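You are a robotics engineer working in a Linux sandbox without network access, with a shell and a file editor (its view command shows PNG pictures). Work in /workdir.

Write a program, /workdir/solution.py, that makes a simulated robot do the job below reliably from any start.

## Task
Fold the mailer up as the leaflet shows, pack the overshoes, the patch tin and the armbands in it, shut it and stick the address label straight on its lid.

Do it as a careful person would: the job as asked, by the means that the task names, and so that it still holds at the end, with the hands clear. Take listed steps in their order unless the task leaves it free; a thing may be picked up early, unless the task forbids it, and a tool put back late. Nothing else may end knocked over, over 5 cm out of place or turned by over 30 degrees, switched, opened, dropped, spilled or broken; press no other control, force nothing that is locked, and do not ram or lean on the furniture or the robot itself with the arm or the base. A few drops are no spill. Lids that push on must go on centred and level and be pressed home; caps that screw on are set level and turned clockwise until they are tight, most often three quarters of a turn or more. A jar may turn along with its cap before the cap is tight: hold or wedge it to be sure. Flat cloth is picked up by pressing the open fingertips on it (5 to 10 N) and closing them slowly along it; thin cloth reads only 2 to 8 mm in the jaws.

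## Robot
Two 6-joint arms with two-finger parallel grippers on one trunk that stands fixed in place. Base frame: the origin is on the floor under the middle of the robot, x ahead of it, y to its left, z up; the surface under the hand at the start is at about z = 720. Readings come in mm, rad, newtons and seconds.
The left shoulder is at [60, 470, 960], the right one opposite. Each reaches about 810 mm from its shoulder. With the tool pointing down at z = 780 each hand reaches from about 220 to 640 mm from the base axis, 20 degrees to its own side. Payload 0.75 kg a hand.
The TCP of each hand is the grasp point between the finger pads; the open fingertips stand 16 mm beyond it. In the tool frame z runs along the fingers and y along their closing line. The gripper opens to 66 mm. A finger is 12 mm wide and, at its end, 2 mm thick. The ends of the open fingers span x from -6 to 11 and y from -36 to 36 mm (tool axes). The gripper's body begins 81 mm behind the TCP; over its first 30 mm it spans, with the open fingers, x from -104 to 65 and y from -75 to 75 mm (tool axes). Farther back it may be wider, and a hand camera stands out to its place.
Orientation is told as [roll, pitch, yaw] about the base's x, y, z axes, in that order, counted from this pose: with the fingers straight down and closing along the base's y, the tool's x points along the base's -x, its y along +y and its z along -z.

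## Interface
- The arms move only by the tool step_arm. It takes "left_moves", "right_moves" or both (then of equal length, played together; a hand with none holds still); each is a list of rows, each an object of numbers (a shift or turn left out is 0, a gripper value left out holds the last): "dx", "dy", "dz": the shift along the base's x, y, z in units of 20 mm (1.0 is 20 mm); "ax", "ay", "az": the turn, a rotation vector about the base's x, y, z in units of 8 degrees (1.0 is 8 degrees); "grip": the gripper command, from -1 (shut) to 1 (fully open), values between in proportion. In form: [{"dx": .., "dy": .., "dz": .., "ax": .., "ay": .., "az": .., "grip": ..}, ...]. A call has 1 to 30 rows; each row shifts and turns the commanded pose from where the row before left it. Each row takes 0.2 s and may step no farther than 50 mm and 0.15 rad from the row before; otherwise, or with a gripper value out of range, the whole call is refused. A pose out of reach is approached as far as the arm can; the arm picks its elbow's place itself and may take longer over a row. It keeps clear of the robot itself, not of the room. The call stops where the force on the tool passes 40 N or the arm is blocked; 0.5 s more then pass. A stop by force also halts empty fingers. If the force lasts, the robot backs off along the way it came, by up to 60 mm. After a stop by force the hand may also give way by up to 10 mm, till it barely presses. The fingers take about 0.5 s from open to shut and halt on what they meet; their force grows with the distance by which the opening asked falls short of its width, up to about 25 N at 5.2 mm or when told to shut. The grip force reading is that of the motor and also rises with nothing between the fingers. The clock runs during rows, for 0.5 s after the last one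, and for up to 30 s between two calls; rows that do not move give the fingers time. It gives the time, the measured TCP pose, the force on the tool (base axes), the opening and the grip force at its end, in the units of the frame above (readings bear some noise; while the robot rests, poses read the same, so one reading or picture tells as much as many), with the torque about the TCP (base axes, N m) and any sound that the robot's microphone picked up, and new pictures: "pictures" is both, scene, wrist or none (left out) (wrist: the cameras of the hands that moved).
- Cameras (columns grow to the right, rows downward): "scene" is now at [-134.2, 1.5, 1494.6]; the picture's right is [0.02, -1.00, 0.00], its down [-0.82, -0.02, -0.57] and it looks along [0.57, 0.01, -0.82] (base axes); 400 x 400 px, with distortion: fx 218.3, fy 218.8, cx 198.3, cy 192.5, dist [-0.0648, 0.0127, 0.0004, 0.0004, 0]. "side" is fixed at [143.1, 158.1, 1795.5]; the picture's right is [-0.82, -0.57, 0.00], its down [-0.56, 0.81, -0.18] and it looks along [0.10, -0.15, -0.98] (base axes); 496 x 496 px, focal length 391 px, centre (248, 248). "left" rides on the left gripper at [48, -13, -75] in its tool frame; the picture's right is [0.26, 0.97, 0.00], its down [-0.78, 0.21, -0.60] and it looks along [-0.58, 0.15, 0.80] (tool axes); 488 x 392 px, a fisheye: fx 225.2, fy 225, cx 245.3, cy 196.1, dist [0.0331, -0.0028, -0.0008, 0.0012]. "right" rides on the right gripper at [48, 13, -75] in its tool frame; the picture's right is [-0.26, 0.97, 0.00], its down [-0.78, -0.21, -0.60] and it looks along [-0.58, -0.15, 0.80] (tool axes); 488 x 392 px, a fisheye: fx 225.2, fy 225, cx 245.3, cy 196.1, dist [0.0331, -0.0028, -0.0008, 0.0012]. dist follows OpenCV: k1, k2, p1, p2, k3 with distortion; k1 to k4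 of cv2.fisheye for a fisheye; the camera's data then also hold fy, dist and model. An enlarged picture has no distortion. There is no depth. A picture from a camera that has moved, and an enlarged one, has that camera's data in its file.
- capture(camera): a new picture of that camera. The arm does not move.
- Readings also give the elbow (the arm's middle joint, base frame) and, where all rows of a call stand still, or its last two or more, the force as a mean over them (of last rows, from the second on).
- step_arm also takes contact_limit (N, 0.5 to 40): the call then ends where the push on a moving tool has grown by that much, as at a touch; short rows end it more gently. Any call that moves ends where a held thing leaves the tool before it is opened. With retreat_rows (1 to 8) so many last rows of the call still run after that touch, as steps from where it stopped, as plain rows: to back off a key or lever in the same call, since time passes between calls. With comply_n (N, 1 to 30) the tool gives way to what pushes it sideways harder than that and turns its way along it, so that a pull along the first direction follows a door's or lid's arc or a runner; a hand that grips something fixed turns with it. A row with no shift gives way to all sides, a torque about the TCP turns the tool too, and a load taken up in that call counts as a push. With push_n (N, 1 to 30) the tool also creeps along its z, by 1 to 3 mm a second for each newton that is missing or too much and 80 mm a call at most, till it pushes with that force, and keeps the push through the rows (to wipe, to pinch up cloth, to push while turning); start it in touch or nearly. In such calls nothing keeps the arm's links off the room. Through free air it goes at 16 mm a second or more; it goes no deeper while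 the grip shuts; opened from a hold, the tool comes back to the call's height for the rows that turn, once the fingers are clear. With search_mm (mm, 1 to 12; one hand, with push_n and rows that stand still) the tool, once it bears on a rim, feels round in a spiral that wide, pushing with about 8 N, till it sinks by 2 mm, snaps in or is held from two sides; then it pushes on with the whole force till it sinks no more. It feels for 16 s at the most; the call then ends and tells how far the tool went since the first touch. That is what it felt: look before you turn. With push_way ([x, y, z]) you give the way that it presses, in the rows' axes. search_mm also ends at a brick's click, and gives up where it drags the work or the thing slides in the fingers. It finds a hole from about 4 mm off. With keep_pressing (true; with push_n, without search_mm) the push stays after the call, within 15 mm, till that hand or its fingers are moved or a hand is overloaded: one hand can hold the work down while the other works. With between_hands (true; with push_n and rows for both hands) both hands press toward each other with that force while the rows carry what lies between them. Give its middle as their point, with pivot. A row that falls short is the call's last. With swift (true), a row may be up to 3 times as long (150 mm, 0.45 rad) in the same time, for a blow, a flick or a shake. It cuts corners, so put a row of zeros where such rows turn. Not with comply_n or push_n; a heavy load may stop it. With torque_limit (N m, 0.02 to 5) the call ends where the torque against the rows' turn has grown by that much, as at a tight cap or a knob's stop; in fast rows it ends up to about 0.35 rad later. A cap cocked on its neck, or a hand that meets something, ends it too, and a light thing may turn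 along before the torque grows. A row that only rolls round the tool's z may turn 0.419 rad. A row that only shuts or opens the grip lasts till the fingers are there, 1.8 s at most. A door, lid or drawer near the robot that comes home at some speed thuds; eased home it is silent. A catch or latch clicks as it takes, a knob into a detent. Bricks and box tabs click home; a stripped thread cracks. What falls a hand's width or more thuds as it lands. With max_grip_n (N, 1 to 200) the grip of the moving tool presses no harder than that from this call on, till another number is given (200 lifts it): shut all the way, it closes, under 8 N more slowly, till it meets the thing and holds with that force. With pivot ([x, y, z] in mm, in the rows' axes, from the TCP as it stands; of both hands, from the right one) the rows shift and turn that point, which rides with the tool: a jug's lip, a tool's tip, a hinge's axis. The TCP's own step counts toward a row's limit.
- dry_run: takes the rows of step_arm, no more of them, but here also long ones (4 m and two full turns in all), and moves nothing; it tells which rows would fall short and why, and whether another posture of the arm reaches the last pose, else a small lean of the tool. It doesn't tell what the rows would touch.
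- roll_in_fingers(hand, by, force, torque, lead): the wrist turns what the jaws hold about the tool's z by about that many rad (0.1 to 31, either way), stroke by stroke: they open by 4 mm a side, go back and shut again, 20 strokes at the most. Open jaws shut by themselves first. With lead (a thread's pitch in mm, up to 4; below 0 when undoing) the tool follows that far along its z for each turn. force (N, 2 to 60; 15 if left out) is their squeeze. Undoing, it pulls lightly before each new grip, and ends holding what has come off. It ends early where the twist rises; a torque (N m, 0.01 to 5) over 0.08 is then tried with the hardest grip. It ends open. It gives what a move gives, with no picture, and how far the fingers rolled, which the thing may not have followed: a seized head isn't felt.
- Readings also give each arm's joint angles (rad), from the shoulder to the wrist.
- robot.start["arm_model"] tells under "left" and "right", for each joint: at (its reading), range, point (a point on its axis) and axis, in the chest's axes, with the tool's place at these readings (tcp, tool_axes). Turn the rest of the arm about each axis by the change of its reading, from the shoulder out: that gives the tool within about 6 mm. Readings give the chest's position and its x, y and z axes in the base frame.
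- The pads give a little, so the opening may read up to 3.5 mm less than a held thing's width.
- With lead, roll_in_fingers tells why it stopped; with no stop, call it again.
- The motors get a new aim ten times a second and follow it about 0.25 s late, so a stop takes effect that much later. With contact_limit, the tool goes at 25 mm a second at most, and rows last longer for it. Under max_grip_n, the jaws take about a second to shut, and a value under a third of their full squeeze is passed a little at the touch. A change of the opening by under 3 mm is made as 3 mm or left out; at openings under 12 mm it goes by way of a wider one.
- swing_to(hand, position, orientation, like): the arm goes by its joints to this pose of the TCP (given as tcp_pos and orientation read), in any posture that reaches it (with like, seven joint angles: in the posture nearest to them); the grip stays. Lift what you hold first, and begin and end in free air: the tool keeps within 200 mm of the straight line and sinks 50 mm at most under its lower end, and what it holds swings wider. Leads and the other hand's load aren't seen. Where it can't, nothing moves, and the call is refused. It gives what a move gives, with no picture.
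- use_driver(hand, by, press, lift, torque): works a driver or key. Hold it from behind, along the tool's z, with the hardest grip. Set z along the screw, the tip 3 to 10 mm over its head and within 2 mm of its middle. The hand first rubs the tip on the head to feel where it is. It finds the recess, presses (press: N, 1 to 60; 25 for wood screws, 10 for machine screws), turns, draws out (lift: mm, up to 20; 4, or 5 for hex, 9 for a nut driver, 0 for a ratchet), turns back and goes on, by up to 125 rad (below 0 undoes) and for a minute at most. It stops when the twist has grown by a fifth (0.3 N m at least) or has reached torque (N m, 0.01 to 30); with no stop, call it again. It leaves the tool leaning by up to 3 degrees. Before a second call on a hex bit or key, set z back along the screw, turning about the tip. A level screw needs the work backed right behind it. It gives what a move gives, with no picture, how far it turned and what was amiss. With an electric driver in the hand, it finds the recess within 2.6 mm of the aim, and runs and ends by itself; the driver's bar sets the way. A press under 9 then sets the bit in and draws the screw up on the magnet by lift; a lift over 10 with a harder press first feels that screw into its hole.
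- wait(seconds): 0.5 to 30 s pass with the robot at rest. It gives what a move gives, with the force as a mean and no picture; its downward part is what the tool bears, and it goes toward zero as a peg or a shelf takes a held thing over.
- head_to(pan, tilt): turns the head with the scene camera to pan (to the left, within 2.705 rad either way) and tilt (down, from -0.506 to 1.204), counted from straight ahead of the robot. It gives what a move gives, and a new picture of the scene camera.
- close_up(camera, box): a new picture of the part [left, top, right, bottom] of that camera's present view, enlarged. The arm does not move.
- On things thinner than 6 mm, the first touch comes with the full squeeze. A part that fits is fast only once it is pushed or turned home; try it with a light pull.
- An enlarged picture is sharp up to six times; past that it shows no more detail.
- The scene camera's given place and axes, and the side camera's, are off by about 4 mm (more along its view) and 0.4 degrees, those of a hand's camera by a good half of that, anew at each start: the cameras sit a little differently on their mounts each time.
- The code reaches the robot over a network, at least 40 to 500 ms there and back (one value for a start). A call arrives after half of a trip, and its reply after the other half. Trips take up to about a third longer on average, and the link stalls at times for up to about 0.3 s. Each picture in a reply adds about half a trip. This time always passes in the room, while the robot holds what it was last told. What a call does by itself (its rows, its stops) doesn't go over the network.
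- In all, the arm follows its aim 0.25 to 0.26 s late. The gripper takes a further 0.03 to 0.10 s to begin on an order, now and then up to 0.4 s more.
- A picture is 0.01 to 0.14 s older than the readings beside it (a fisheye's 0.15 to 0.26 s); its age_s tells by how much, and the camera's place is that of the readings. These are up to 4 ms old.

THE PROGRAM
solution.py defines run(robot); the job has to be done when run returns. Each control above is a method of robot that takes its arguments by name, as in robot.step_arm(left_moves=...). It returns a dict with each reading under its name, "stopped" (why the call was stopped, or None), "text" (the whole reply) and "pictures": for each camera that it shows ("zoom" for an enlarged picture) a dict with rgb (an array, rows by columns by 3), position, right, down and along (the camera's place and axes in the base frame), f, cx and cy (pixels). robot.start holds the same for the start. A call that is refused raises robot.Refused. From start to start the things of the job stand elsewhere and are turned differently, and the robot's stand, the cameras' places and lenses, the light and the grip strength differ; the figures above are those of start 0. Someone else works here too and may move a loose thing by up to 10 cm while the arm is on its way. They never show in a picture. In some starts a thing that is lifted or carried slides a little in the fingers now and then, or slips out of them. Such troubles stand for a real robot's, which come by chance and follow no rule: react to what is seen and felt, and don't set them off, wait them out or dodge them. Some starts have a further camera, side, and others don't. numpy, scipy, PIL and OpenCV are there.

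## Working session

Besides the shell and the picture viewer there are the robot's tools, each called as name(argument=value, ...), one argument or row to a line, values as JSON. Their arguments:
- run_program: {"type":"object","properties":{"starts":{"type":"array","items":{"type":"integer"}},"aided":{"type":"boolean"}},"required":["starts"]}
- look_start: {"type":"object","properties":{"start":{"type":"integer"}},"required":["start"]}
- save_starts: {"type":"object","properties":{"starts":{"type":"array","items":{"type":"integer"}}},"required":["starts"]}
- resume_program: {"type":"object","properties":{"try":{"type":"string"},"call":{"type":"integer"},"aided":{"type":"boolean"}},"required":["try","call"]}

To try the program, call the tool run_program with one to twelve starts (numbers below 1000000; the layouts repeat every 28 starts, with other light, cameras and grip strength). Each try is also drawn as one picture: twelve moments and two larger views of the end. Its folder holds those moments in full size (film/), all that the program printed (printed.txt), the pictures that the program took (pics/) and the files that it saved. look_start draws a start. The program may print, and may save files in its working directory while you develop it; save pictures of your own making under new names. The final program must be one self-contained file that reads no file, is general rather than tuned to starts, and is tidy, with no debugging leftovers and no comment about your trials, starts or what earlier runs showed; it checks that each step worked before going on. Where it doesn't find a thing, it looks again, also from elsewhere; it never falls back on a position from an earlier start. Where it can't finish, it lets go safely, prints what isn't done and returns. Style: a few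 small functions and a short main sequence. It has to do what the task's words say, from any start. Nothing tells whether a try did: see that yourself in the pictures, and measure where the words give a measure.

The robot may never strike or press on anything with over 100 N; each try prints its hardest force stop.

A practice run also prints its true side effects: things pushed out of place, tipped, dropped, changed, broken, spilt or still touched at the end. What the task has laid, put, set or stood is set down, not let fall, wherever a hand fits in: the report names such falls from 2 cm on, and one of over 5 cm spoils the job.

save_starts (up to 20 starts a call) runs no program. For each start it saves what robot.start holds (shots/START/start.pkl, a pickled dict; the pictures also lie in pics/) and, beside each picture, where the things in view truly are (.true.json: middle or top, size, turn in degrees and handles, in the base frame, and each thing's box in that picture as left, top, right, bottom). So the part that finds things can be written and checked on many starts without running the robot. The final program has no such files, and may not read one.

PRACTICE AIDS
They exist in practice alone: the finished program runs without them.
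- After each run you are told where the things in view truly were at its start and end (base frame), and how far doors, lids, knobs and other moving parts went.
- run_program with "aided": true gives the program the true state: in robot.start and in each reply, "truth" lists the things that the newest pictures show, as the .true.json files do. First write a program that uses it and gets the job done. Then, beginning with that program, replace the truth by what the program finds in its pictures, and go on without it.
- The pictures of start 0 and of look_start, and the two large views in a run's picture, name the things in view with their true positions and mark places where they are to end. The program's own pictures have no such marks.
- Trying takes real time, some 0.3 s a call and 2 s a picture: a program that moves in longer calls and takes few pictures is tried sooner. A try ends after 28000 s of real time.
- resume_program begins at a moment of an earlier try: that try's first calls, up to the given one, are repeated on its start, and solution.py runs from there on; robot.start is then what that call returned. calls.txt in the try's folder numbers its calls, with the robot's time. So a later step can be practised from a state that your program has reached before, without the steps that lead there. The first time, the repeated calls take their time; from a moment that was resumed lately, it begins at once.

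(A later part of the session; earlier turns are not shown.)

```bash
cd /workdir; wc -l src/*.py; cat src/full.txt; cat tools/mk.sh
```

```text
    96 src/a_kin.py
   249 src/b_ctl.py
   328 src/c_vis.py
   235 src/d_box.py
   190 src/dev.py
   305 src/e_look.py
     3 src/exp.py
   251 src/f_fold.py
   131 src/g_sides.py
   101 src/h_pack.py
   167 src/i_lid.py
   116 src/j_label.py
    75 src/k_main.py
  2247 total
def run(robot):
    try: main(Recorder(robot))
    finally: dev_save()
cd /workdir; cat src/[a-z]_*.py src/dev.py src/exp.py > solution.py; python3 -c "import ast;ast.parse(open('solution.py').read())"
```

```bash
cd /workdir; cat src/a_kin.py src/b_ctl.py
```

```text
import cv2
import numpy as np
from scipy.ndimage import binary_fill_holes, map_coordinates
from scipy.optimize import least_squares
from scipy.spatial.transform import Rotation

# ---------------------------------------------------------------- kinematics

SIDE = {"right": 1, "left": -1}
DOWN = np.diag([-1.0, 1.0, -1.0])                       # tool axes with the fingers straight down
FLANGE = np.array([[0, 0, 1], [0, 1, 0], [-1, 0, 0.0]])  # tool axes in the last link's axes
TIP = np.array([3.8, 0.0, 16.0])                        # middle of the fingers' ends, from the TCP
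HAND = 199.7                                            # wrist to TCP
LIMITS = np.array([[-3.0, -1.75, 0.7, -2.93, 0.2, -2.93], [3.0, 1.18, 3.05, 2.93, 2.14, 2.93]])
FRICTION = np.radians([0.18, 1.08, 0.56, 0.25, 0.25, 0.2])  # how far each joint trails its command
STIFFNESS = 1000.0 * np.array([130, 280, 440, 120, 150, 30])   # of the joints, N mm per rad
TABLE = 720.0


class Trouble(Exception):
    """A step could not be done."""


class CutShort(Trouble):
    """A move ended early and without a knock, so that it may be taken up again."""


def vec(*a):
    return np.array(a, float)


def unit(v):
    return v / (np.linalg.norm(v, axis=-1, keepdims=True) + 1e-12)


def rot_x(a):
    c, s = np.cos(a), np.sin(a)
    return np.array([[1, 0, 0], [0, c, -s], [0, s, c]])


def rot_y(a):
    c, s = np.cos(a), np.sin(a)
    return np.array([[c, 0, s], [0, 1, 0], [-s, 0, c]])


def rot_z(a):
    c, s = np.cos(a), np.sin(a)
    return np.array([[c, -s, 0], [s, c, 0], [0, 0, 1]])


def turn(w):
    return cv2.Rodrigues(np.asarray(w, float))[0]


def turn_of(R):
    return Rotation.from_matrix(R).as_rotvec()


def tool(toward=0.0, lean=0.0, yaw=None):
    """Tool axes: fingers down, turned by yaw, then leant so that they point toward an azimuth (degrees)."""
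    a = np.radians(toward)
    return turn(np.radians(lean) * vec(np.sin(a), -np.cos(a), 0)) @ rot_z(a if yaw is None else np.radians(yaw)) @ DOWN


def chain(hand, q):
    """TCP, tool axes, and the points and axes of the joints."""
    s = SIDE[hand]
    shoulder = vec(60, -470 * s, 960)
    waist = rot_z(s * q[0])
    elbow = shoulder + waist @ rot_y(q[1]) @ vec(60, 0, 300)
    fore = waist @ rot_y(q[1] + q[2] - np.pi / 2)
    wrist = elbow + 300 * fore[:, 0]
    rolled = fore @ rot_x(s * q[3])
    last = rolled @ rot_y(q[4]) @ rot_x(s * q[5])
    points = np.array([shoulder, shoulder, elbow, wrist, wrist, wrist])
    axes = np.array([s * waist[:, 2], waist[:, 1], waist[:, 1], s * fore[:, 0], rolled[:, 1], s * last[:, 0]])
    return wrist + HAND * last[:, 0], last @ FLANGE, points, axes


def joints_for(hand, tcp, R, near=None):
    """Joint angles for a TCP pose, with the wrist as in 'near' or else bent forward; None if the arm is too short."""
    s = SIDE[hand]
    last = R @ FLANGE.T
    w = tcp - HAND * last[:, 0] - vec(60, -470 * s, 960)
    a, r, upper, bend = np.arctan2(w[1], w[0]), np.hypot(w[0], w[1]), np.hypot(60, 300), np.arctan2(60, 300)
    d = np.hypot(r, w[2])
    if d > upper + 299:
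        return None
    q2 = np.pi / 2 - np.arctan2(w[2], r) - np.arccos((upper**2 + d * d - 300**2) / (2 * upper * d)) - bend
    q3 = np.pi - np.arccos((upper**2 + 300**2 - d * d) / (2 * upper * 300)) + bend
    M = (rot_z(a) @ rot_y(q2 + q3 - np.pi / 2)).T @ last
    both = [vec(s * a, q2, q3, s * np.arctan2(g * M[1, 0], -g * M[2, 0]), g * np.arccos(np.clip(M[0, 0], -1, 1)),
                s * np.arctan2(g * M[0, 1], g * M[0, 2])) for g in (1, -1)]
    return both[0] if near is None else min(both, key=lambda q: np.abs(q - near)[3:].sum())


# ---------------------------------------------------------------- moving the arms

class Arm:
    """One arm: where its fingertips truly are, and what to command so that they get to a goal."""

    def __init__(self, hand, reply):
        self.hand = hand
        self.set_errors(np.zeros(18))
        self.opening = 66.0
        self.q = np.delete(reply[hand + "_joint angles"], 2)
        self.command = (reply[hand + "_tcp_pos"] + vec(0, 0, 4), DOWN)
        self.drift = np.zeros(6)        # what the joints' commands are off by, learned in free motion
        self.bent = np.zeros(6)         # what they are ahead by in order to exert a force
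        self.read(reply)
        self.aim = self.q
        self.goal = self.pose()
        self.sure = True                # whether the commanded pose is known exactly

    def read(self, reply):
        tcp = np.array(reply[self.hand + "_tcp_pos"])
        R = Rotation.from_euler("xyz", reply[self.hand + "_orientation"]).as_matrix() @ DOWN
        told = np.delete(reply[self.hand + "_joint angles"], 2)
        fine = joints_for(self.hand, tcp, R, told)
        self.q = told if fine is None or np.abs(fine - told).max() > 0.02 else fine
        self.gap = reply[self.hand + "_opening"]
        self.force = np.array(reply[self.hand + "_force"])

    def set_errors(self, errors):
        """Joint offsets, shift and turn of the arm's foot, shift and turn of its camera (mm, degrees)."""
        self.offsets, self.mount = np.radians(errors[:6]), errors[12:]
        self.foot_turn = turn(np.radians(errors[9:12]))
        foot = vec(60, -470 * SIDE[self.hand], 960)
        self.foot_shift = errors[6:9] + foot - self.foot_turn @ foot

    def pose(self, q=None):
        """True place of the fingertips and true tool axes."""
        tcp, R = chain(self.hand, (self.q if q is None else q) + self.offsets)[:2]
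        return self.foot_turn @ (tcp + R @ TIP) + self.foot_shift, self.foot_turn @ R

    def solve(self, p, R, near=None):
        """Joint readings that put the fingertips here, leant a little where the joints ask for it; None if out of reach."""
        back = self.foot_turn.T
        q = joints_for(self.hand, back @ (p - R @ TIP - self.foot_shift), back @ R)
        if q is not None:
            q = q - self.offsets
            if np.all((q > LIMITS[0]) & (q < LIMITS[1])) and (near is None or np.abs(q - near).max() < 1.5):
                return q
        if near is None:
            out = unit((p - vec(60, -470 * SIDE[self.hand], 0)) * [1, 1, 0])
            near = q if q is not None else self.solve(p - 40 * out, R)

        def misfit(q):
            at, axes = self.pose(q)
            return np.r_[at - p, 10 * turn_of(axes @ R.T), 0.3 * (q - near)]

        if near is not None:
            fit = least_squares(misfit, np.clip(near, LIMITS[0] + 1e-3, LIMITS[1] - 1e-3), bounds=LIMITS, x_scale=0.1, max_nfev=25)
            if np.linalg.norm(fit.fun[:3]) < 1 and np.linalg.norm(fit.fun[3:6]) < 5:
                return fit.x

    def joints(self, pose, near=None):
        q = self.solve(*pose[:2], near)
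        if q is None:
            raise Trouble(f"the {self.hand} hand cannot reach {pose[0].round()}")
        return q

    def forget_command(self):
        """After a stop the arm is told to stay about where it is."""
        self.command, self.goal, self.aim = chain(self.hand, self.q)[:2], self.pose(), self.q
        self.drift, self.bent, self.sure = np.zeros(6), np.zeros(6), False

    def slack(self):
        """By how much each joint's command leads the joint."""
        told = joints_for(self.hand, *self.command, self.q)
        return np.zeros(6) if told is None else told - self.q - self.drift - self.bent

    def commands(self, path):
        """Command poses for a path of joint angles and fingertip forces: each joint is led by its friction and its load."""
        lead, before, out = np.clip(self.slack(), -FRICTION, FRICTION), self.q + self.bent, []
        for q, force in path:
            tcp, _, points, axes = chain(self.hand, q)
            give = np.cross(axes, tcp - points) / STIFFNESS[:, None]
            self.bent = give @ force
            bias = 5 * (give[:, :2] @ force[:2]) * [1, 0, 1, 1, 1, 1] + [0, force[2] < -1, 0, 0, 0, 0]
            lead = np.clip(lead + 12 * (q + self.bent - before) + bias, -FRICTION, FRICTION)
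            before = q + self.bent
            out.append(chain(self.hand, before + lead + self.drift)[:2])
        self.lead, self.aim = lead, path[-1][0]
        return out

    def learn(self):
        """After a free motion: put what is left of the error down to the commands."""
        slack = self.slack()
        sliding = np.abs(self.lead) > 0.99 * FRICTION
        extra = np.where(sliding, slack - self.lead, slack - np.clip(slack, -FRICTION, FRICTION))
        self.drift += 0.8 * np.clip(extra, -0.03, 0.03)


def load(pose):
    """The force that a pose is to be held with; a pose is a place, tool axes and perhaps a force."""
    return pose[2] if len(pose) > 2 else np.zeros(3)


def between(a, b, t):
    return a[0] + t * (b[0] - a[0]), turn(t * turn_of(b[1] @ a[1].T)) @ a[1], load(a) + t * (load(b) - load(a))


def apart(a, b):
    return np.linalg.norm(np.r_[b[0] - a[0], 1.3 * (load(b) - load(a))]), np.linalg.norm(turn_of(b[1] @ a[1].T))


class Rig:
    """The robot, moved by true fingertip poses."""

    def __init__(self, robot):
        self.robot = robot
        self.arms = {hand: Arm(hand, robot.start) for hand in SIDE}
        self.clicks = 0
        self.blank = None       # the mailer's place: x, y and yaw
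        self.tray = None        # the place where it is to be packed and shut
        self.angles = {}        # how far its creases are folded
        self.taken = {}         # for a hand that carries something, the pose in which it took it

    def angle(self, crease):
        return self.angles.get(crease, 0.0)

    def call(self, name, **args):
        """Use a control of the robot and take in its readings."""
        try:
            reply = getattr(self.robot, name)(**args)
        except self.robot.Refused as why:
            raise Trouble(f"{name} was refused: {why}")
        self.clicks += sum(line.count("click") for line in reply["text"].splitlines() if line.startswith("heard"))
        if "left_tcp_pos" in reply:
            for arm in self.arms.values():
                arm.read(reply)
        return reply

    def send(self, rows, **args):
        """Play rows for some hands, and raise trouble if they do not run to their end."""
        reply = self.call("step_arm", **{hand + "_moves": own for hand, own in rows.items()}, **args)
        why = reply["stopped"]
        if why or "out of reach" in reply["text"]:
            for hand in SIDE if why else rows:
                self.arms[hand].forget_command()
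            raise (CutShort if not why or "left the tool" in why else Trouble)(f"the arm was stopped: {why or 'out of reach'}")

    def play(self, paths, jaws={}):
        """Send joint paths of equal length, one row for each point; jaws gives openings to reach on the way."""
        poses = {hand: self.arms[hand].commands(path) for hand, path in paths.items()}
        rows = {hand: [] for hand in paths}
        at = {hand: self.arms[hand].command for hand in paths}
        count = len(next(iter(poses.values())))
        for k in range(count):
            for hand, mm in jaws.items():
                self.arms[hand].opening += (mm - self.arms[hand].opening) / (count - k)
            gaps = [apart(at[hand], poses[hand][k]) for hand in paths]
            parts = int(max(max(d / 48, a / 0.145) for d, a in gaps)) + 1
            for hand in paths:
                shift, spin = poses[hand][k][0] - at[hand][0], turn_of(poses[hand][k][1] @ at[hand][1].T)
                values = np.r_[shift / 20 / parts, np.degrees(spin) / 8 / parts, self.arms[hand].opening / 33 - 1]
                rows[hand] += [dict(zip(("dx", "dy", "dz", "ax", "ay", "az", "grip"), values.tolist()))] * parts
                at[hand] = poses[hand][k]
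        for k in range(0, len(next(iter(rows.values()))), 30):
            self.send({hand: own[k:k + 30] for hand, own in rows.items()})
        for hand in paths:
            self.arms[hand].command = at[hand]

    def move(self, step=20.0, free=True, jaws={}, **ways):
        """Move hands along straight lines through fingertip poses; each hand gets equally many."""
        ways = {hand: [self.arms[hand].goal] + (w if isinstance(w, list) else [w]) for hand, w in ways.items()}
        paths = {hand: [] for hand in ways}
        for k in range(1, len(next(iter(ways.values())))):
            gaps = [apart(w[k - 1], w[k]) for w in ways.values()]
            n = int(max(max(d / step, a / min(0.13, step / 100)) for d, a in gaps)) + 1
            t = 0.0
            while t < 0.9999:
                now = {hand: paths[hand][-1][0] if paths[hand] else self.arms[hand].aim for hand in ways}
                for part in (1 / n, 0.5 / n, 0.25 / n):
                    later = min(1.0, t + part)
                    then = {hand: self.arms[hand].joints(between(w[k - 1], w[k], later), now[hand]) for hand, w in ways.items()}
                    if max(np.abs(then[hand] - now[hand]).max() for hand in ways) < 0.2:
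                        break
                t = later
                for hand, w in ways.items():
                    paths[hand].append((then[hand], between(w[k - 1], w[k], t)[2]))
        self.play(paths, jaws)
        for hand, w in ways.items():
            self.arms[hand].goal = w[-1]
            if free is True or (free and hand in free):
                self.arms[hand].learn()

    def work(self, step=8.0, jaws={}, **ways):
        """Move hands that are in touch with card; if that is cut short, go on from there and let the other hand hold on."""
        ways = {hand: w if isinstance(w, list) else [w] for hand, w in ways.items()}
        goals, lead = {hand: arm.goal for hand, arm in self.arms.items()}, next(iter(ways))
        for _ in range(4):
            try:
                return self.move(step, False, jaws, **ways)
            except CutShort:
                gaps = [apart(self.arms[lead].pose(), pose[:2])[0] for pose in ways[lead]]
                done = min(np.argmin(gaps) + 1, len(gaps) - 1)
                ways = {hand: ways.get(hand, [goals[hand]] * len(gaps))[done:] for hand in SIDE}
        raise Trouble("the arm does not get along")

    def pin_command(self, hand):
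        """A stop leaves the commanded pose known only roughly; give it anew."""
        arm = self.arms[hand]
        if not arm.sure:
            tcp, R = chain(hand, arm.q)[:2]
            self.call("swing_to", hand=hand, position=(tcp + [0, 0, 4]).tolist(),
                      orientation=Rotation.from_matrix(R @ DOWN).as_euler("xyz").tolist(), like=np.insert(arm.q, 2, 0).tolist())
            arm.command, arm.drift, arm.sure = (tcp + [0, 0, 4], R), np.zeros(6), True

    def swing(self, **goals):
        """Move hands through free air by their joints, with the wrist in its usual posture."""
        for hand in goals:
            self.pin_command(hand)
        ends = {hand: self.arms[hand].joints(goal) for hand, goal in goals.items()}
        n = int(max(np.max(np.abs(q - self.arms[hand].q) / [0.07, 0.07, 0.08, 0.13, 0.13, 0.13])
                    for hand, q in ends.items())) + 1
        self.play({hand: [(q, np.zeros(3)) for q in np.linspace(self.arms[hand].q, end, n + 1)[1:]] for hand, end in ends.items()})
        for hand, goal in goals.items():
            self.arms[hand].goal = goal
            self.arms[hand].learn()

    def miss(self, hand):
        return self.arms[hand].pose()[0] - self.arms[hand].goal[0]

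    def settle(self, *hands, within=1.0, tries=4):
        """Correct free hands until they are at their goals."""
        for _ in range(tries):
            off = [hand for hand in hands if np.linalg.norm(self.miss(hand)) > within]
            if not off:
                return
            self.move(**{hand: self.arms[hand].goal for hand in off})

    def grip(self, **openings):
        """Set the jaws' opening in mm with the arms at rest; jaws that pinch something let it go gently."""
        rows = {}
        for hand, mm in openings.items():
            arm = self.arms[hand]
            gently = [min(mm, arm.gap + more) for more in (1, 1, 4, 4, 8, 13)] if 0.8 < arm.gap < mm and arm.opening == 0 else []
            rows[hand], arm.opening = [{"grip": opening / 33 - 1} for opening in gently + [mm, mm]], mm
        goals = {hand: arm.goal for hand, arm in self.arms.items()}
        try:
            self.send(rows)
        except CutShort:
            self.work(**goals)
```

```bash
cd /workdir; cat src/f_fold.py src/g_sides.py
```

```text
# ---------------------------------------------------------------- the front and back wall and their ears

def lay_straight(rig):
    """Turn the flat blank to face the robot, with room for a finger beside its left wing."""
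    fingers = [(-185, 165), (-185, 195)]
    goal = best_place(rig, vec(302, 0, -90), (0, 16), np.vstack([footprint(rig), fingers]))
    for _ in range(4):
        if rig.blank[0] > 286 and np.all(np.abs(rig.blank - goal) < [18, 15, 5]):
            return
        drag(rig, goal)
        look(rig)
    raise Trouble("the flat mailer cannot be slid into place")


def on_wing(rig, back, fold, depth=25):
    """Pose of the left fingertips round the lid's left wing."""
    p, R = on_panel("right wing", {"back": back, "right wing": fold}, 82.3 + depth, 178)
    return spot(rig, "left", p, R @ rot_z(np.radians(np.interp(back, *WING_SWIVEL))) @ tool(90, 90, 180))


WING_SWIVEL = ((0, 10, 55), (0, 0, 31))


def raise_back_wall(rig):
    """Pry the lid's left wing up, take it in the jaws and raise the back wall by it."""
    def under(u, z):
        return spot(rig, "left", (u, 178, z), (90, 50, 180), 1)

    rig.grip(left=60)
    rig.swing(left=spot(rig, "left", (145, 180, 70), (90, 12, 0), -1))
    hold(rig, "right", 30, 180, (70, 33, 70), 14)
    look(rig)
    pry(rig, "left wing", 180, 44)
    rig.move(left=spot(rig, "left", (155, 170, 130), (90, 25, 0), -1))
    rig.swing(left=under(165, 90))
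    rig.move(left=[under(152, 15), under(148, 4)])
    rig.work(left=under(104, 3))
    lift(rig, "right")
    rig.angles["left wing"] = 35
    hold(rig, "right", 20, -2, (0, 8, -90))
    look(rig)
    rig.work(step=5, jaws={"left": 14}, left=on_wing(rig, 0, 44))
    pinch(rig, "left", "wing")
    rig.move(step=10, free=False, left=[on_wing(rig, b, 44 - 0.8 * b) for b in range(10, 81, 10)])
    rig.call("wait", seconds=6)
    rep(rig,'up','left')
    rig.move(step=10, free=False, left=[on_wing(rig, 68, -10), on_wing(rig, 55, 0)])
    rig.angles.update({"back": 55, "left wing": 0})
    leave(rig, "right", 20, 80)
    look(rig)


def retake_wing(rig):
    """Take the left wing from the side when the back wall is already half up."""
    def at(depth):
        return on_wing(rig, rig.angle("back"), rig.angle("left wing"), depth)

    rig.grip(left=36)
    approach(rig, lambda: {"left": shifted(at(110), vec(0, 0, 30))})
    rig.move(step=12, left=[at(80), at(25)])
    pinch(rig, "left", "wing")
    rig.work(left=on_wing(rig, 55, 0))
    rig.angles["back"] = 55


def crease_back_wall(rig):
    """Draw the mailer away from the robot's deck by its wing, and bend the back wall so far over that it will stand upright."""
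    place = best_place(rig, vec(385, 0, -90), (0, 0), footprint(rig))
    rig.move(step=8, free=False, left=taken_along(rig, on_wing(rig, 55, 0), route(rig, place)))
    rig.blank = place
    rep(rig,'carried','left')
    for a, force in ((70, 1), (85, 3), (100, 4), (115, 3), (130, 3), (140, 4)):
        rig.move(step=6, free=False, left=[pressing(on_wing(rig, b, min(0, (110 - b) / 3)), force) for b in (a - 7, a)])
        rep(rig,a,'left')
    last, force = on_wing(rig, 151, -14), 6
    for _ in range(5):
        rig.move(step=4, free=False, left=pressing(last, force))
        rig.call("wait", seconds=1.5)
        force = np.clip(force + 0.7 * rig.miss("left")[2], 0, 14)
        rep(rig,(rig.miss("left"),force),'left')
    rig.move(step=10, free=False, left=[on_wing(rig, a, min(0, (110 - a) / 3)) for a in (135, 120, 105, 90)])
    rep(rig,'back','left')
    rig.grip(left=25)
    rig.angles["back"] = 88
    rig.move(left=on_wing(rig, 90, 0, 85))
    leave(rig, "left", 0, 30)
    look(rig, "back", "left wing")


def stand_back_wall(rig):
    if rig.angle("back") < 40:
        lay_straight(rig)
        raise_back_wall(rig)
    else:
        retake_wing(rig)
    crease_back_wall(rig)
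    need(rig, "back", 68)


def hold_base(rig):
    """Press the base down with the right hand, out of the way of the left and of the front wall."""
    hold(rig, "right", 32, -20, (80, 32, 175), 14)
    look(rig)


def lift_front_wall(rig):
    """Pry the left front ear up, take it in the jaws and lift the front wall by it."""
    def at(u, v, z, lean):
        return spot(rig, "left", (u, v, z), (90, lean, 0), -1)

    def ear(front, depth=13):
        p, R = on_panel("right front ear", {"front": front, "right front ear": 54}, 90 + depth, -99)
        return spot(rig, "left", p, R @ rot_z(np.radians(-0.6 * front)) @ tool(90, 90, 0))

    rig.grip(left=60)
    rig.swing(left=at(147, -80, 80, 12))
    hold(rig, "right", 20, -80, (90, 25, 0), 14)
    look(rig)
    pry(rig, "left front ear", -80, 48)
    rig.move(left=at(152, -88, 14, 40))
    rig.move(left=at(146, -90, 5, 40))
    rig.work(left=at(106, -99, 4, 38))
    lift(rig, "right")
    hold_base(rig)
    rig.work(step=5, jaws={"left": 14}, left=ear(0))
    pinch(rig, "left", "ear")
    rep(rig,'pinched','left')
    rig.move(step=6, free=False, left=[pressing(ear(a), -4) for a in (12, 24, 36, 48, 58, 68)])
    rig.call("wait", seconds=4)
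    rep(rig,'lifted','left')
    rig.move(free=False, left=[ear(a) for a in (56, 44, 32)])
    rig.grip(left=25)
    rig.angles.update({"front": 22, "left front ear": 25})
    rig.move(left=ear(35, 80))
    look(rig, "front", "left front ear")


def raise_front_wall(rig):
    """Get a finger under the lifted front wall and push it upright."""
    def edge(d, z, opening=None):
        return spot(rig, "left", (44, -54 - d, z), (70, 16, -90), -1, opening)

    rig.grip(left=60)
    rig.swing(left=edge(70, 90))
    rig.move(left=[edge(70, 35), edge(70, 7)])
    rig.work(step=5, left=[edge(57, 8), edge(44, 24), edge(30, 37)])
    rig.work(step=5, jaws={"left": 40}, left=[edge(14, 45, 53), edge(0, 48, 46), edge(-14, 47, 40)])
    rig.call("wait", seconds=3)
    rep(rig,'up','left',-1)
    rig.move(left=[edge(20, 50), edge(50, 50), edge(50, 90)])
    rig.angles["front"] = 52
    leave(rig, "right", 20, 80)
    look(rig, "front")


def stand_front_wall(rig):
    if rig.angle("front") < 14:
        lift_front_wall(rig)
        need(rig, "front", 14)
    else:
        hold_base(rig)
    raise_front_wall(rig)
    need(rig, "front", 30)


# the fingertips' way round an ear: the wall's and the ear's angle, their place on the ear, and their aim
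EAR_WAYS = {
    "back": ((84, -35, 46, 40, (104, 30, 130)), (85, 0, 44, 38, (80, 30, 82)), (86, 35, 43, 34, (75, 29, 88)), (85, 70, 42, 30, (70, 37, 79)),
             (80, 105, 41, 28, (69, 48, 62)), (72, 135, 40, 28, (67, 56, 63)), (67, 158, 40, 28, (67, 59, 60))),
    "front": tuple((88, angle, 41, height, (100, 9, 180)) for angle, height in (
        (-30, 38), (0, 34), (35, 30), (70, 28), (105, 28), (135, 28), (152, 28)))}


def on_ear(rig, hand, wall, tilt, angle, radius, height, aim):
    """Pose of the fingertips on the outer face of an ear."""
    name, v = f"right {wall} ear", (54 + height) * (1 if wall == "back" else -1)
    return spot(rig, hand, on_panel(name, {wall: tilt, name: angle}, 90 + radius, v, -6)[0], aim)


def fold_ear(rig, hand, wall):
    """Swing an ear round its crease and keep it there for a while."""
    way = [on_ear(rig, hand, wall, *w) for w in EAR_WAYS[wall]]
    over = [on_ear(rig, hand, wall, tilt, angle, 58, 66, aim) for tilt, angle, _, _, aim in EAR_WAYS[wall][2::-1]]
    rig.grip(**{hand: 0})
    rig.swing(**{hand: shifted(over[0], vec(0, 0, 50))})
    rig.move(step=15, **{hand: over + way[:1]})
    rig.work(step=8, **{hand: way[1:]})
    rig.call("wait", seconds=5)
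    rep(rig,wall+' ear',hand)
    rig.move(step=12, **{hand: way[-2:1:-1] + [shifted(over[0], vec(0, 0, 50))]})
    rig.angles[f"{hand} {wall} ear"] = 90
    look(rig, f"{hand} {wall} ear")
    need(rig, f"{hand} {wall} ear", 60)


def fold_back_ear(rig, hand):
    """Fold a back ear in while the other hand presses the base down and keeps the lid from tipping forward."""
    other = OTHER[hand]
    points, aim = ((60, -52, 140), (32, -40, 55), (25, -27, 20), (25, -15, 12), (25, -15, 5)), (90, 25, -90)
    rig.grip(**{other: 0})
    approach(rig, lambda: {other: spot(rig, other, points[0], aim)})
    way = [spot(rig, other, point, aim) for point in points]
    rig.move(step=12, **{other: way[1:4]})
    rig.move(step=6, free=False, **{other: pressing(way[4], 12)})
    look(rig)
    fold_ear(rig, hand, "back")
    leave(rig, hand, 20, 30)
    rig.move(step=10, **{other: way[3]})
    rig.move(**{other: way[2::-1]})
    leave(rig, other)


def take_front_wall(rig, hand):
    """Straddle the front wall and shut the jaws, so that they stand it upright and hold the mailer by it."""
    def inner_tip(v, z, opening):
        return spot(rig, hand, (36, v, z), (90, 14, -90), 1, opening)

    rig.grip(**{hand: 66})
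    approach(rig, lambda: {hand: inner_tip(-40, 110, 66)})
    rig.move(**{hand: [inner_tip(-40, 60, 66), inner_tip(-42, 12, 66)]})
    rig.work(step=5, **{hand: pressing(inner_tip(-44, 4, 66), 4)})
    rig.work(step=3, jaws={hand: 12}, **{hand: pressing(inner_tip(-49, 4, 12), 4)})
    pinch(rig, hand, "front wall")
    rig.work(step=5, **{hand: pressing(inner_tip(-52.5, 4, 3), 10)})
    rig.angles["front"] = 90
    rep(rig,'taken',hand)


def carry(rig, hand, place, newtons):
    """Slide the mailer to a place with the hand that holds it, unless it is there already, and press it down."""
    def error():
        return np.max(np.abs(place - rig.blank) / [12, 10, 3])

    for _ in range(3):
        if error() > 1:
            way = taken_along(rig, rig.arms[hand].goal, [rig.blank, *route(rig, place)])
            rig.work(**{hand: [pressing(pose, 1) for pose in way] + [pressing(way[-1], newtons)]})
            rig.blank = place
        look(rig)
        if error() <= 1:
            return
    if error() > 2:
        raise Trouble("the mailer cannot be slid into place")


def free_front_wall(rig, hand):
    """Ease a hand's push, open it and draw it out upward."""
    rig.work(**{hand: rig.arms[hand].pose()})
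    rig.grip(**{hand: 66})
    lift(rig, hand, 100)
    leave(rig, hand)
# ---------------------------------------------------------------- the side walls

def right_back_wall(rig, hand):
    """Push the back wall upright by a wing."""
    def at(angle, u):
        return spot(rig, hand, on_panel("back", {"back": angle}, u, 172, -7)[0], (104, 38, 95))

    rig.grip(**{hand: 0})
    rig.swing(**{hand: shifted(at(58, 175), vec(0, 0, 30))})
    rig.work(step=12, **{hand: [at(58, 108), at(75, 108), at(95, 108)]})
    rep(rig,'upright',hand)
    rig.move(step=12, **{hand: [at(78, 115), shifted(at(70, 175), vec(0, 0, 30))]})
    rig.angles["back"] = 86
    leave(rig, hand)
    look(rig)


def leaning(lean, yaw=180):
    """Aim of a hand that works on a side from outside, with its jaws across the wall."""
    return tool(0, 9, 0) @ DOWN @ tool(90, lean, yaw)


def tipped(rig, pose, degrees):
    """A pose turned with the mailer as its front is raised."""
    at, B = place_of(*rig.blank)
    edge, R = at + 55 * B[:, 1], turn(-np.radians(degrees) * B[:, 0])
    return edge + R @ (pose[0] - edge), R @ pose[1]


def raise_side(rig, hand):
    """Tip the mailer to get a finger under a side, and stand its outer wall up."""
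    inward = place_of(*rig.blank)[1][:, 0] * -SIDE[hand]
    holder, held = OTHER[hand], rig.arms[OTHER[hand]].goal

    def at(u, v, z, lean, push=0, yaw=0):
        return pushing(spot(rig, hand, (u, v, z), leaning(lean, yaw), -1, 60), push * inward)

    rig.grip(**{hand: 60})
    rig.swing(**{hand: at(240, -22, 130, 38)})
    rig.work(**{holder: [tipped(rig, held, angle) for angle in (0, 9, 18, 27)]})
    rep(rig,'tipped',holder)
    rig.move(step=10, **{hand: [at(240, -22, 45, 38), at(226, -22, 20, 38)]})
    rig.work(step=5, **{hand: at(206, -22, 18, 38, 1)})
    rep(rig,'under',hand,-1)
    rig.work(step=5, **{hand: [at(202, -20, 19, 37, 2), at(198, -17, 22, 35, 2), at(194, -14, 25, 32, 2), at(190, -10, 28, 30, 2)],
                        holder: [tipped(rig, held, 17), tipped(rig, held, 8), held[:2], held]})
    rep(rig,'bent',hand,-1)
    rig.work(step=5, **{hand: [at(u, -5, z, lean, 3, yaw) for u, z, lean, yaw in (
        (172, 28, 28, 0), (160, 42, 26, -5), (146, 60, 26, -12), (123, 76, 26, -20), (98, 84, 24, -25), (82, 85, 22, -30), (73, 83, 22, -30))]})
    rig.call("wait", seconds=3)
    rep(rig,'stood',hand,-1)
    rig.move(step=12, **{hand: [at(125, -5, 90, 22, 0, -25), at(190, -5, 135, 15)]})
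    rig.angles.update({f"{hand} outer": 50, f"{hand} top": 20})
    leave(rig, hand)
    look(rig, f"{hand} outer", f"{hand} top")
    need(rig, f"{hand} outer", 30)


def on_side(rig, hand, outer, roll, radius, off, lean, opening):
    """Pose with the inner fingertip at the underside of a side's inner wall."""
    top = min(roll, 85)
    angles = {"right outer": outer, "right top": top, "right inner": roll - top}
    return spot(rig, hand, on_panel("right inner", angles, 163.2 + radius, -8, -off)[0], leaning(lean), -1, opening)


def roll_side(rig, hand):
    """Stand an outer wall up, roll the inner wall over the ears, and pinch the two until the tabs click."""
    def go(opening, *way, step=8):
        rig.work(step=step, jaws={hand: opening}, **{hand: [on_side(rig, hand, *w) for w in way]})
        rep(rig,str(way[-1][:2]),hand,-1)

    start = on_side(rig, hand, 45, 22, 36, 26, 15, 66)
    rig.grip(**{hand: 66})
    rig.swing(**{hand: shifted(start, vec(0, 0, 70))})
    rig.move(**{hand: start})
    go(66, (60, 45, 36, 3, 15, 66), (75, 60, 38, 3, 15, 66))
    go(66, (90, 75, 40, 2, 12, 66))
    go(66, (92, 100, 41, 2, 10, 66))
    go(66, (92, 120, 42, 2, 6, 66))
    go(46, (92, 138, 43, 2, 3, 46), step=4)

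    def at(u, z, opening, lean=0, force=0):
        return pressing(spot(rig, hand, (u, -8, z), leaning(lean), -1, opening), force)

    clicks = rig.clicks + 2
    for u, z, opening in ((58, 16, 38), (68, 14, 26), (77, 14, 17), (85, 14, 9)):
        rig.work(step=3, jaws={hand: opening}, **{hand: at(u, z, opening, 0, 2 * (opening < 20))})
        rep(rig,opening,hand,-1)
    for lean in (7, 9, 11):
        if rig.clicks >= clicks:
            break
        rig.grip(**{hand: 16})
        rig.work(step=3, **{hand: at(81.5, 16, 16, lean)})
        rig.grip(**{hand: 0})
        rig.work(step=3, **{hand: at(85, 16, 9, -7, 5)})
        rep(rig,'rolled',hand,-1)
    rig.work(step=5, jaws={hand: 30}, **{hand: at(74.5, 18, 30)})
    rig.move(step=10, **{hand: at(74.5, 110, 30)})
    leave(rig, hand)
    note('clicks', rig.clicks, clicks)
    if rig.clicks < clicks - 1:
        rig.angles.update({f"{hand} {name}": 48 for name in ("outer", "top", "inner")})
        raise Trouble(f"the {hand} side has not clicked in")
    rig.angles.update({f"{hand} {name}": 90 for name in ("outer", "top", "inner", "front ear", "back ear")}, back=90)
    look(rig)


def place_for_side(rig, hand):
    """Where the mailer leaves room to fold a side; the right hand has to get past the label feeder."""
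    if hand == "left":
        return best_place(rig, vec(385, 0, -90), (0, 0), footprint(rig))
    outline = np.vstack([footprint(rig), [(330, -60), (330, -10), (280, -35)]])
    return best_place(rig, vec(385, 0, -90), (-48, 0), outline, 18)


def fold_side(rig, hand):
    """Fold a front ear in and roll the side over both ears, while the other hand holds the front wall upright."""
    holder = OTHER[hand]
    take_front_wall(rig, holder)
    carry(rig, holder, place_for_side(rig, hand), 10)
    if rig.angle(f"{hand} front ear") < 60:
        fold_ear(rig, hand, "front")
    if rig.angle(f"{hand} outer") < 30:
        raise_side(rig, hand)
    if rig.angle("left inner") < 80:
        right_back_wall(rig, hand)
    if rig.angle(f"{hand} inner") < 80:
        roll_side(rig, hand)
    if is_tray(rig):
        carry(rig, holder, rig.tray, 1)
    free_front_wall(rig, holder)
```

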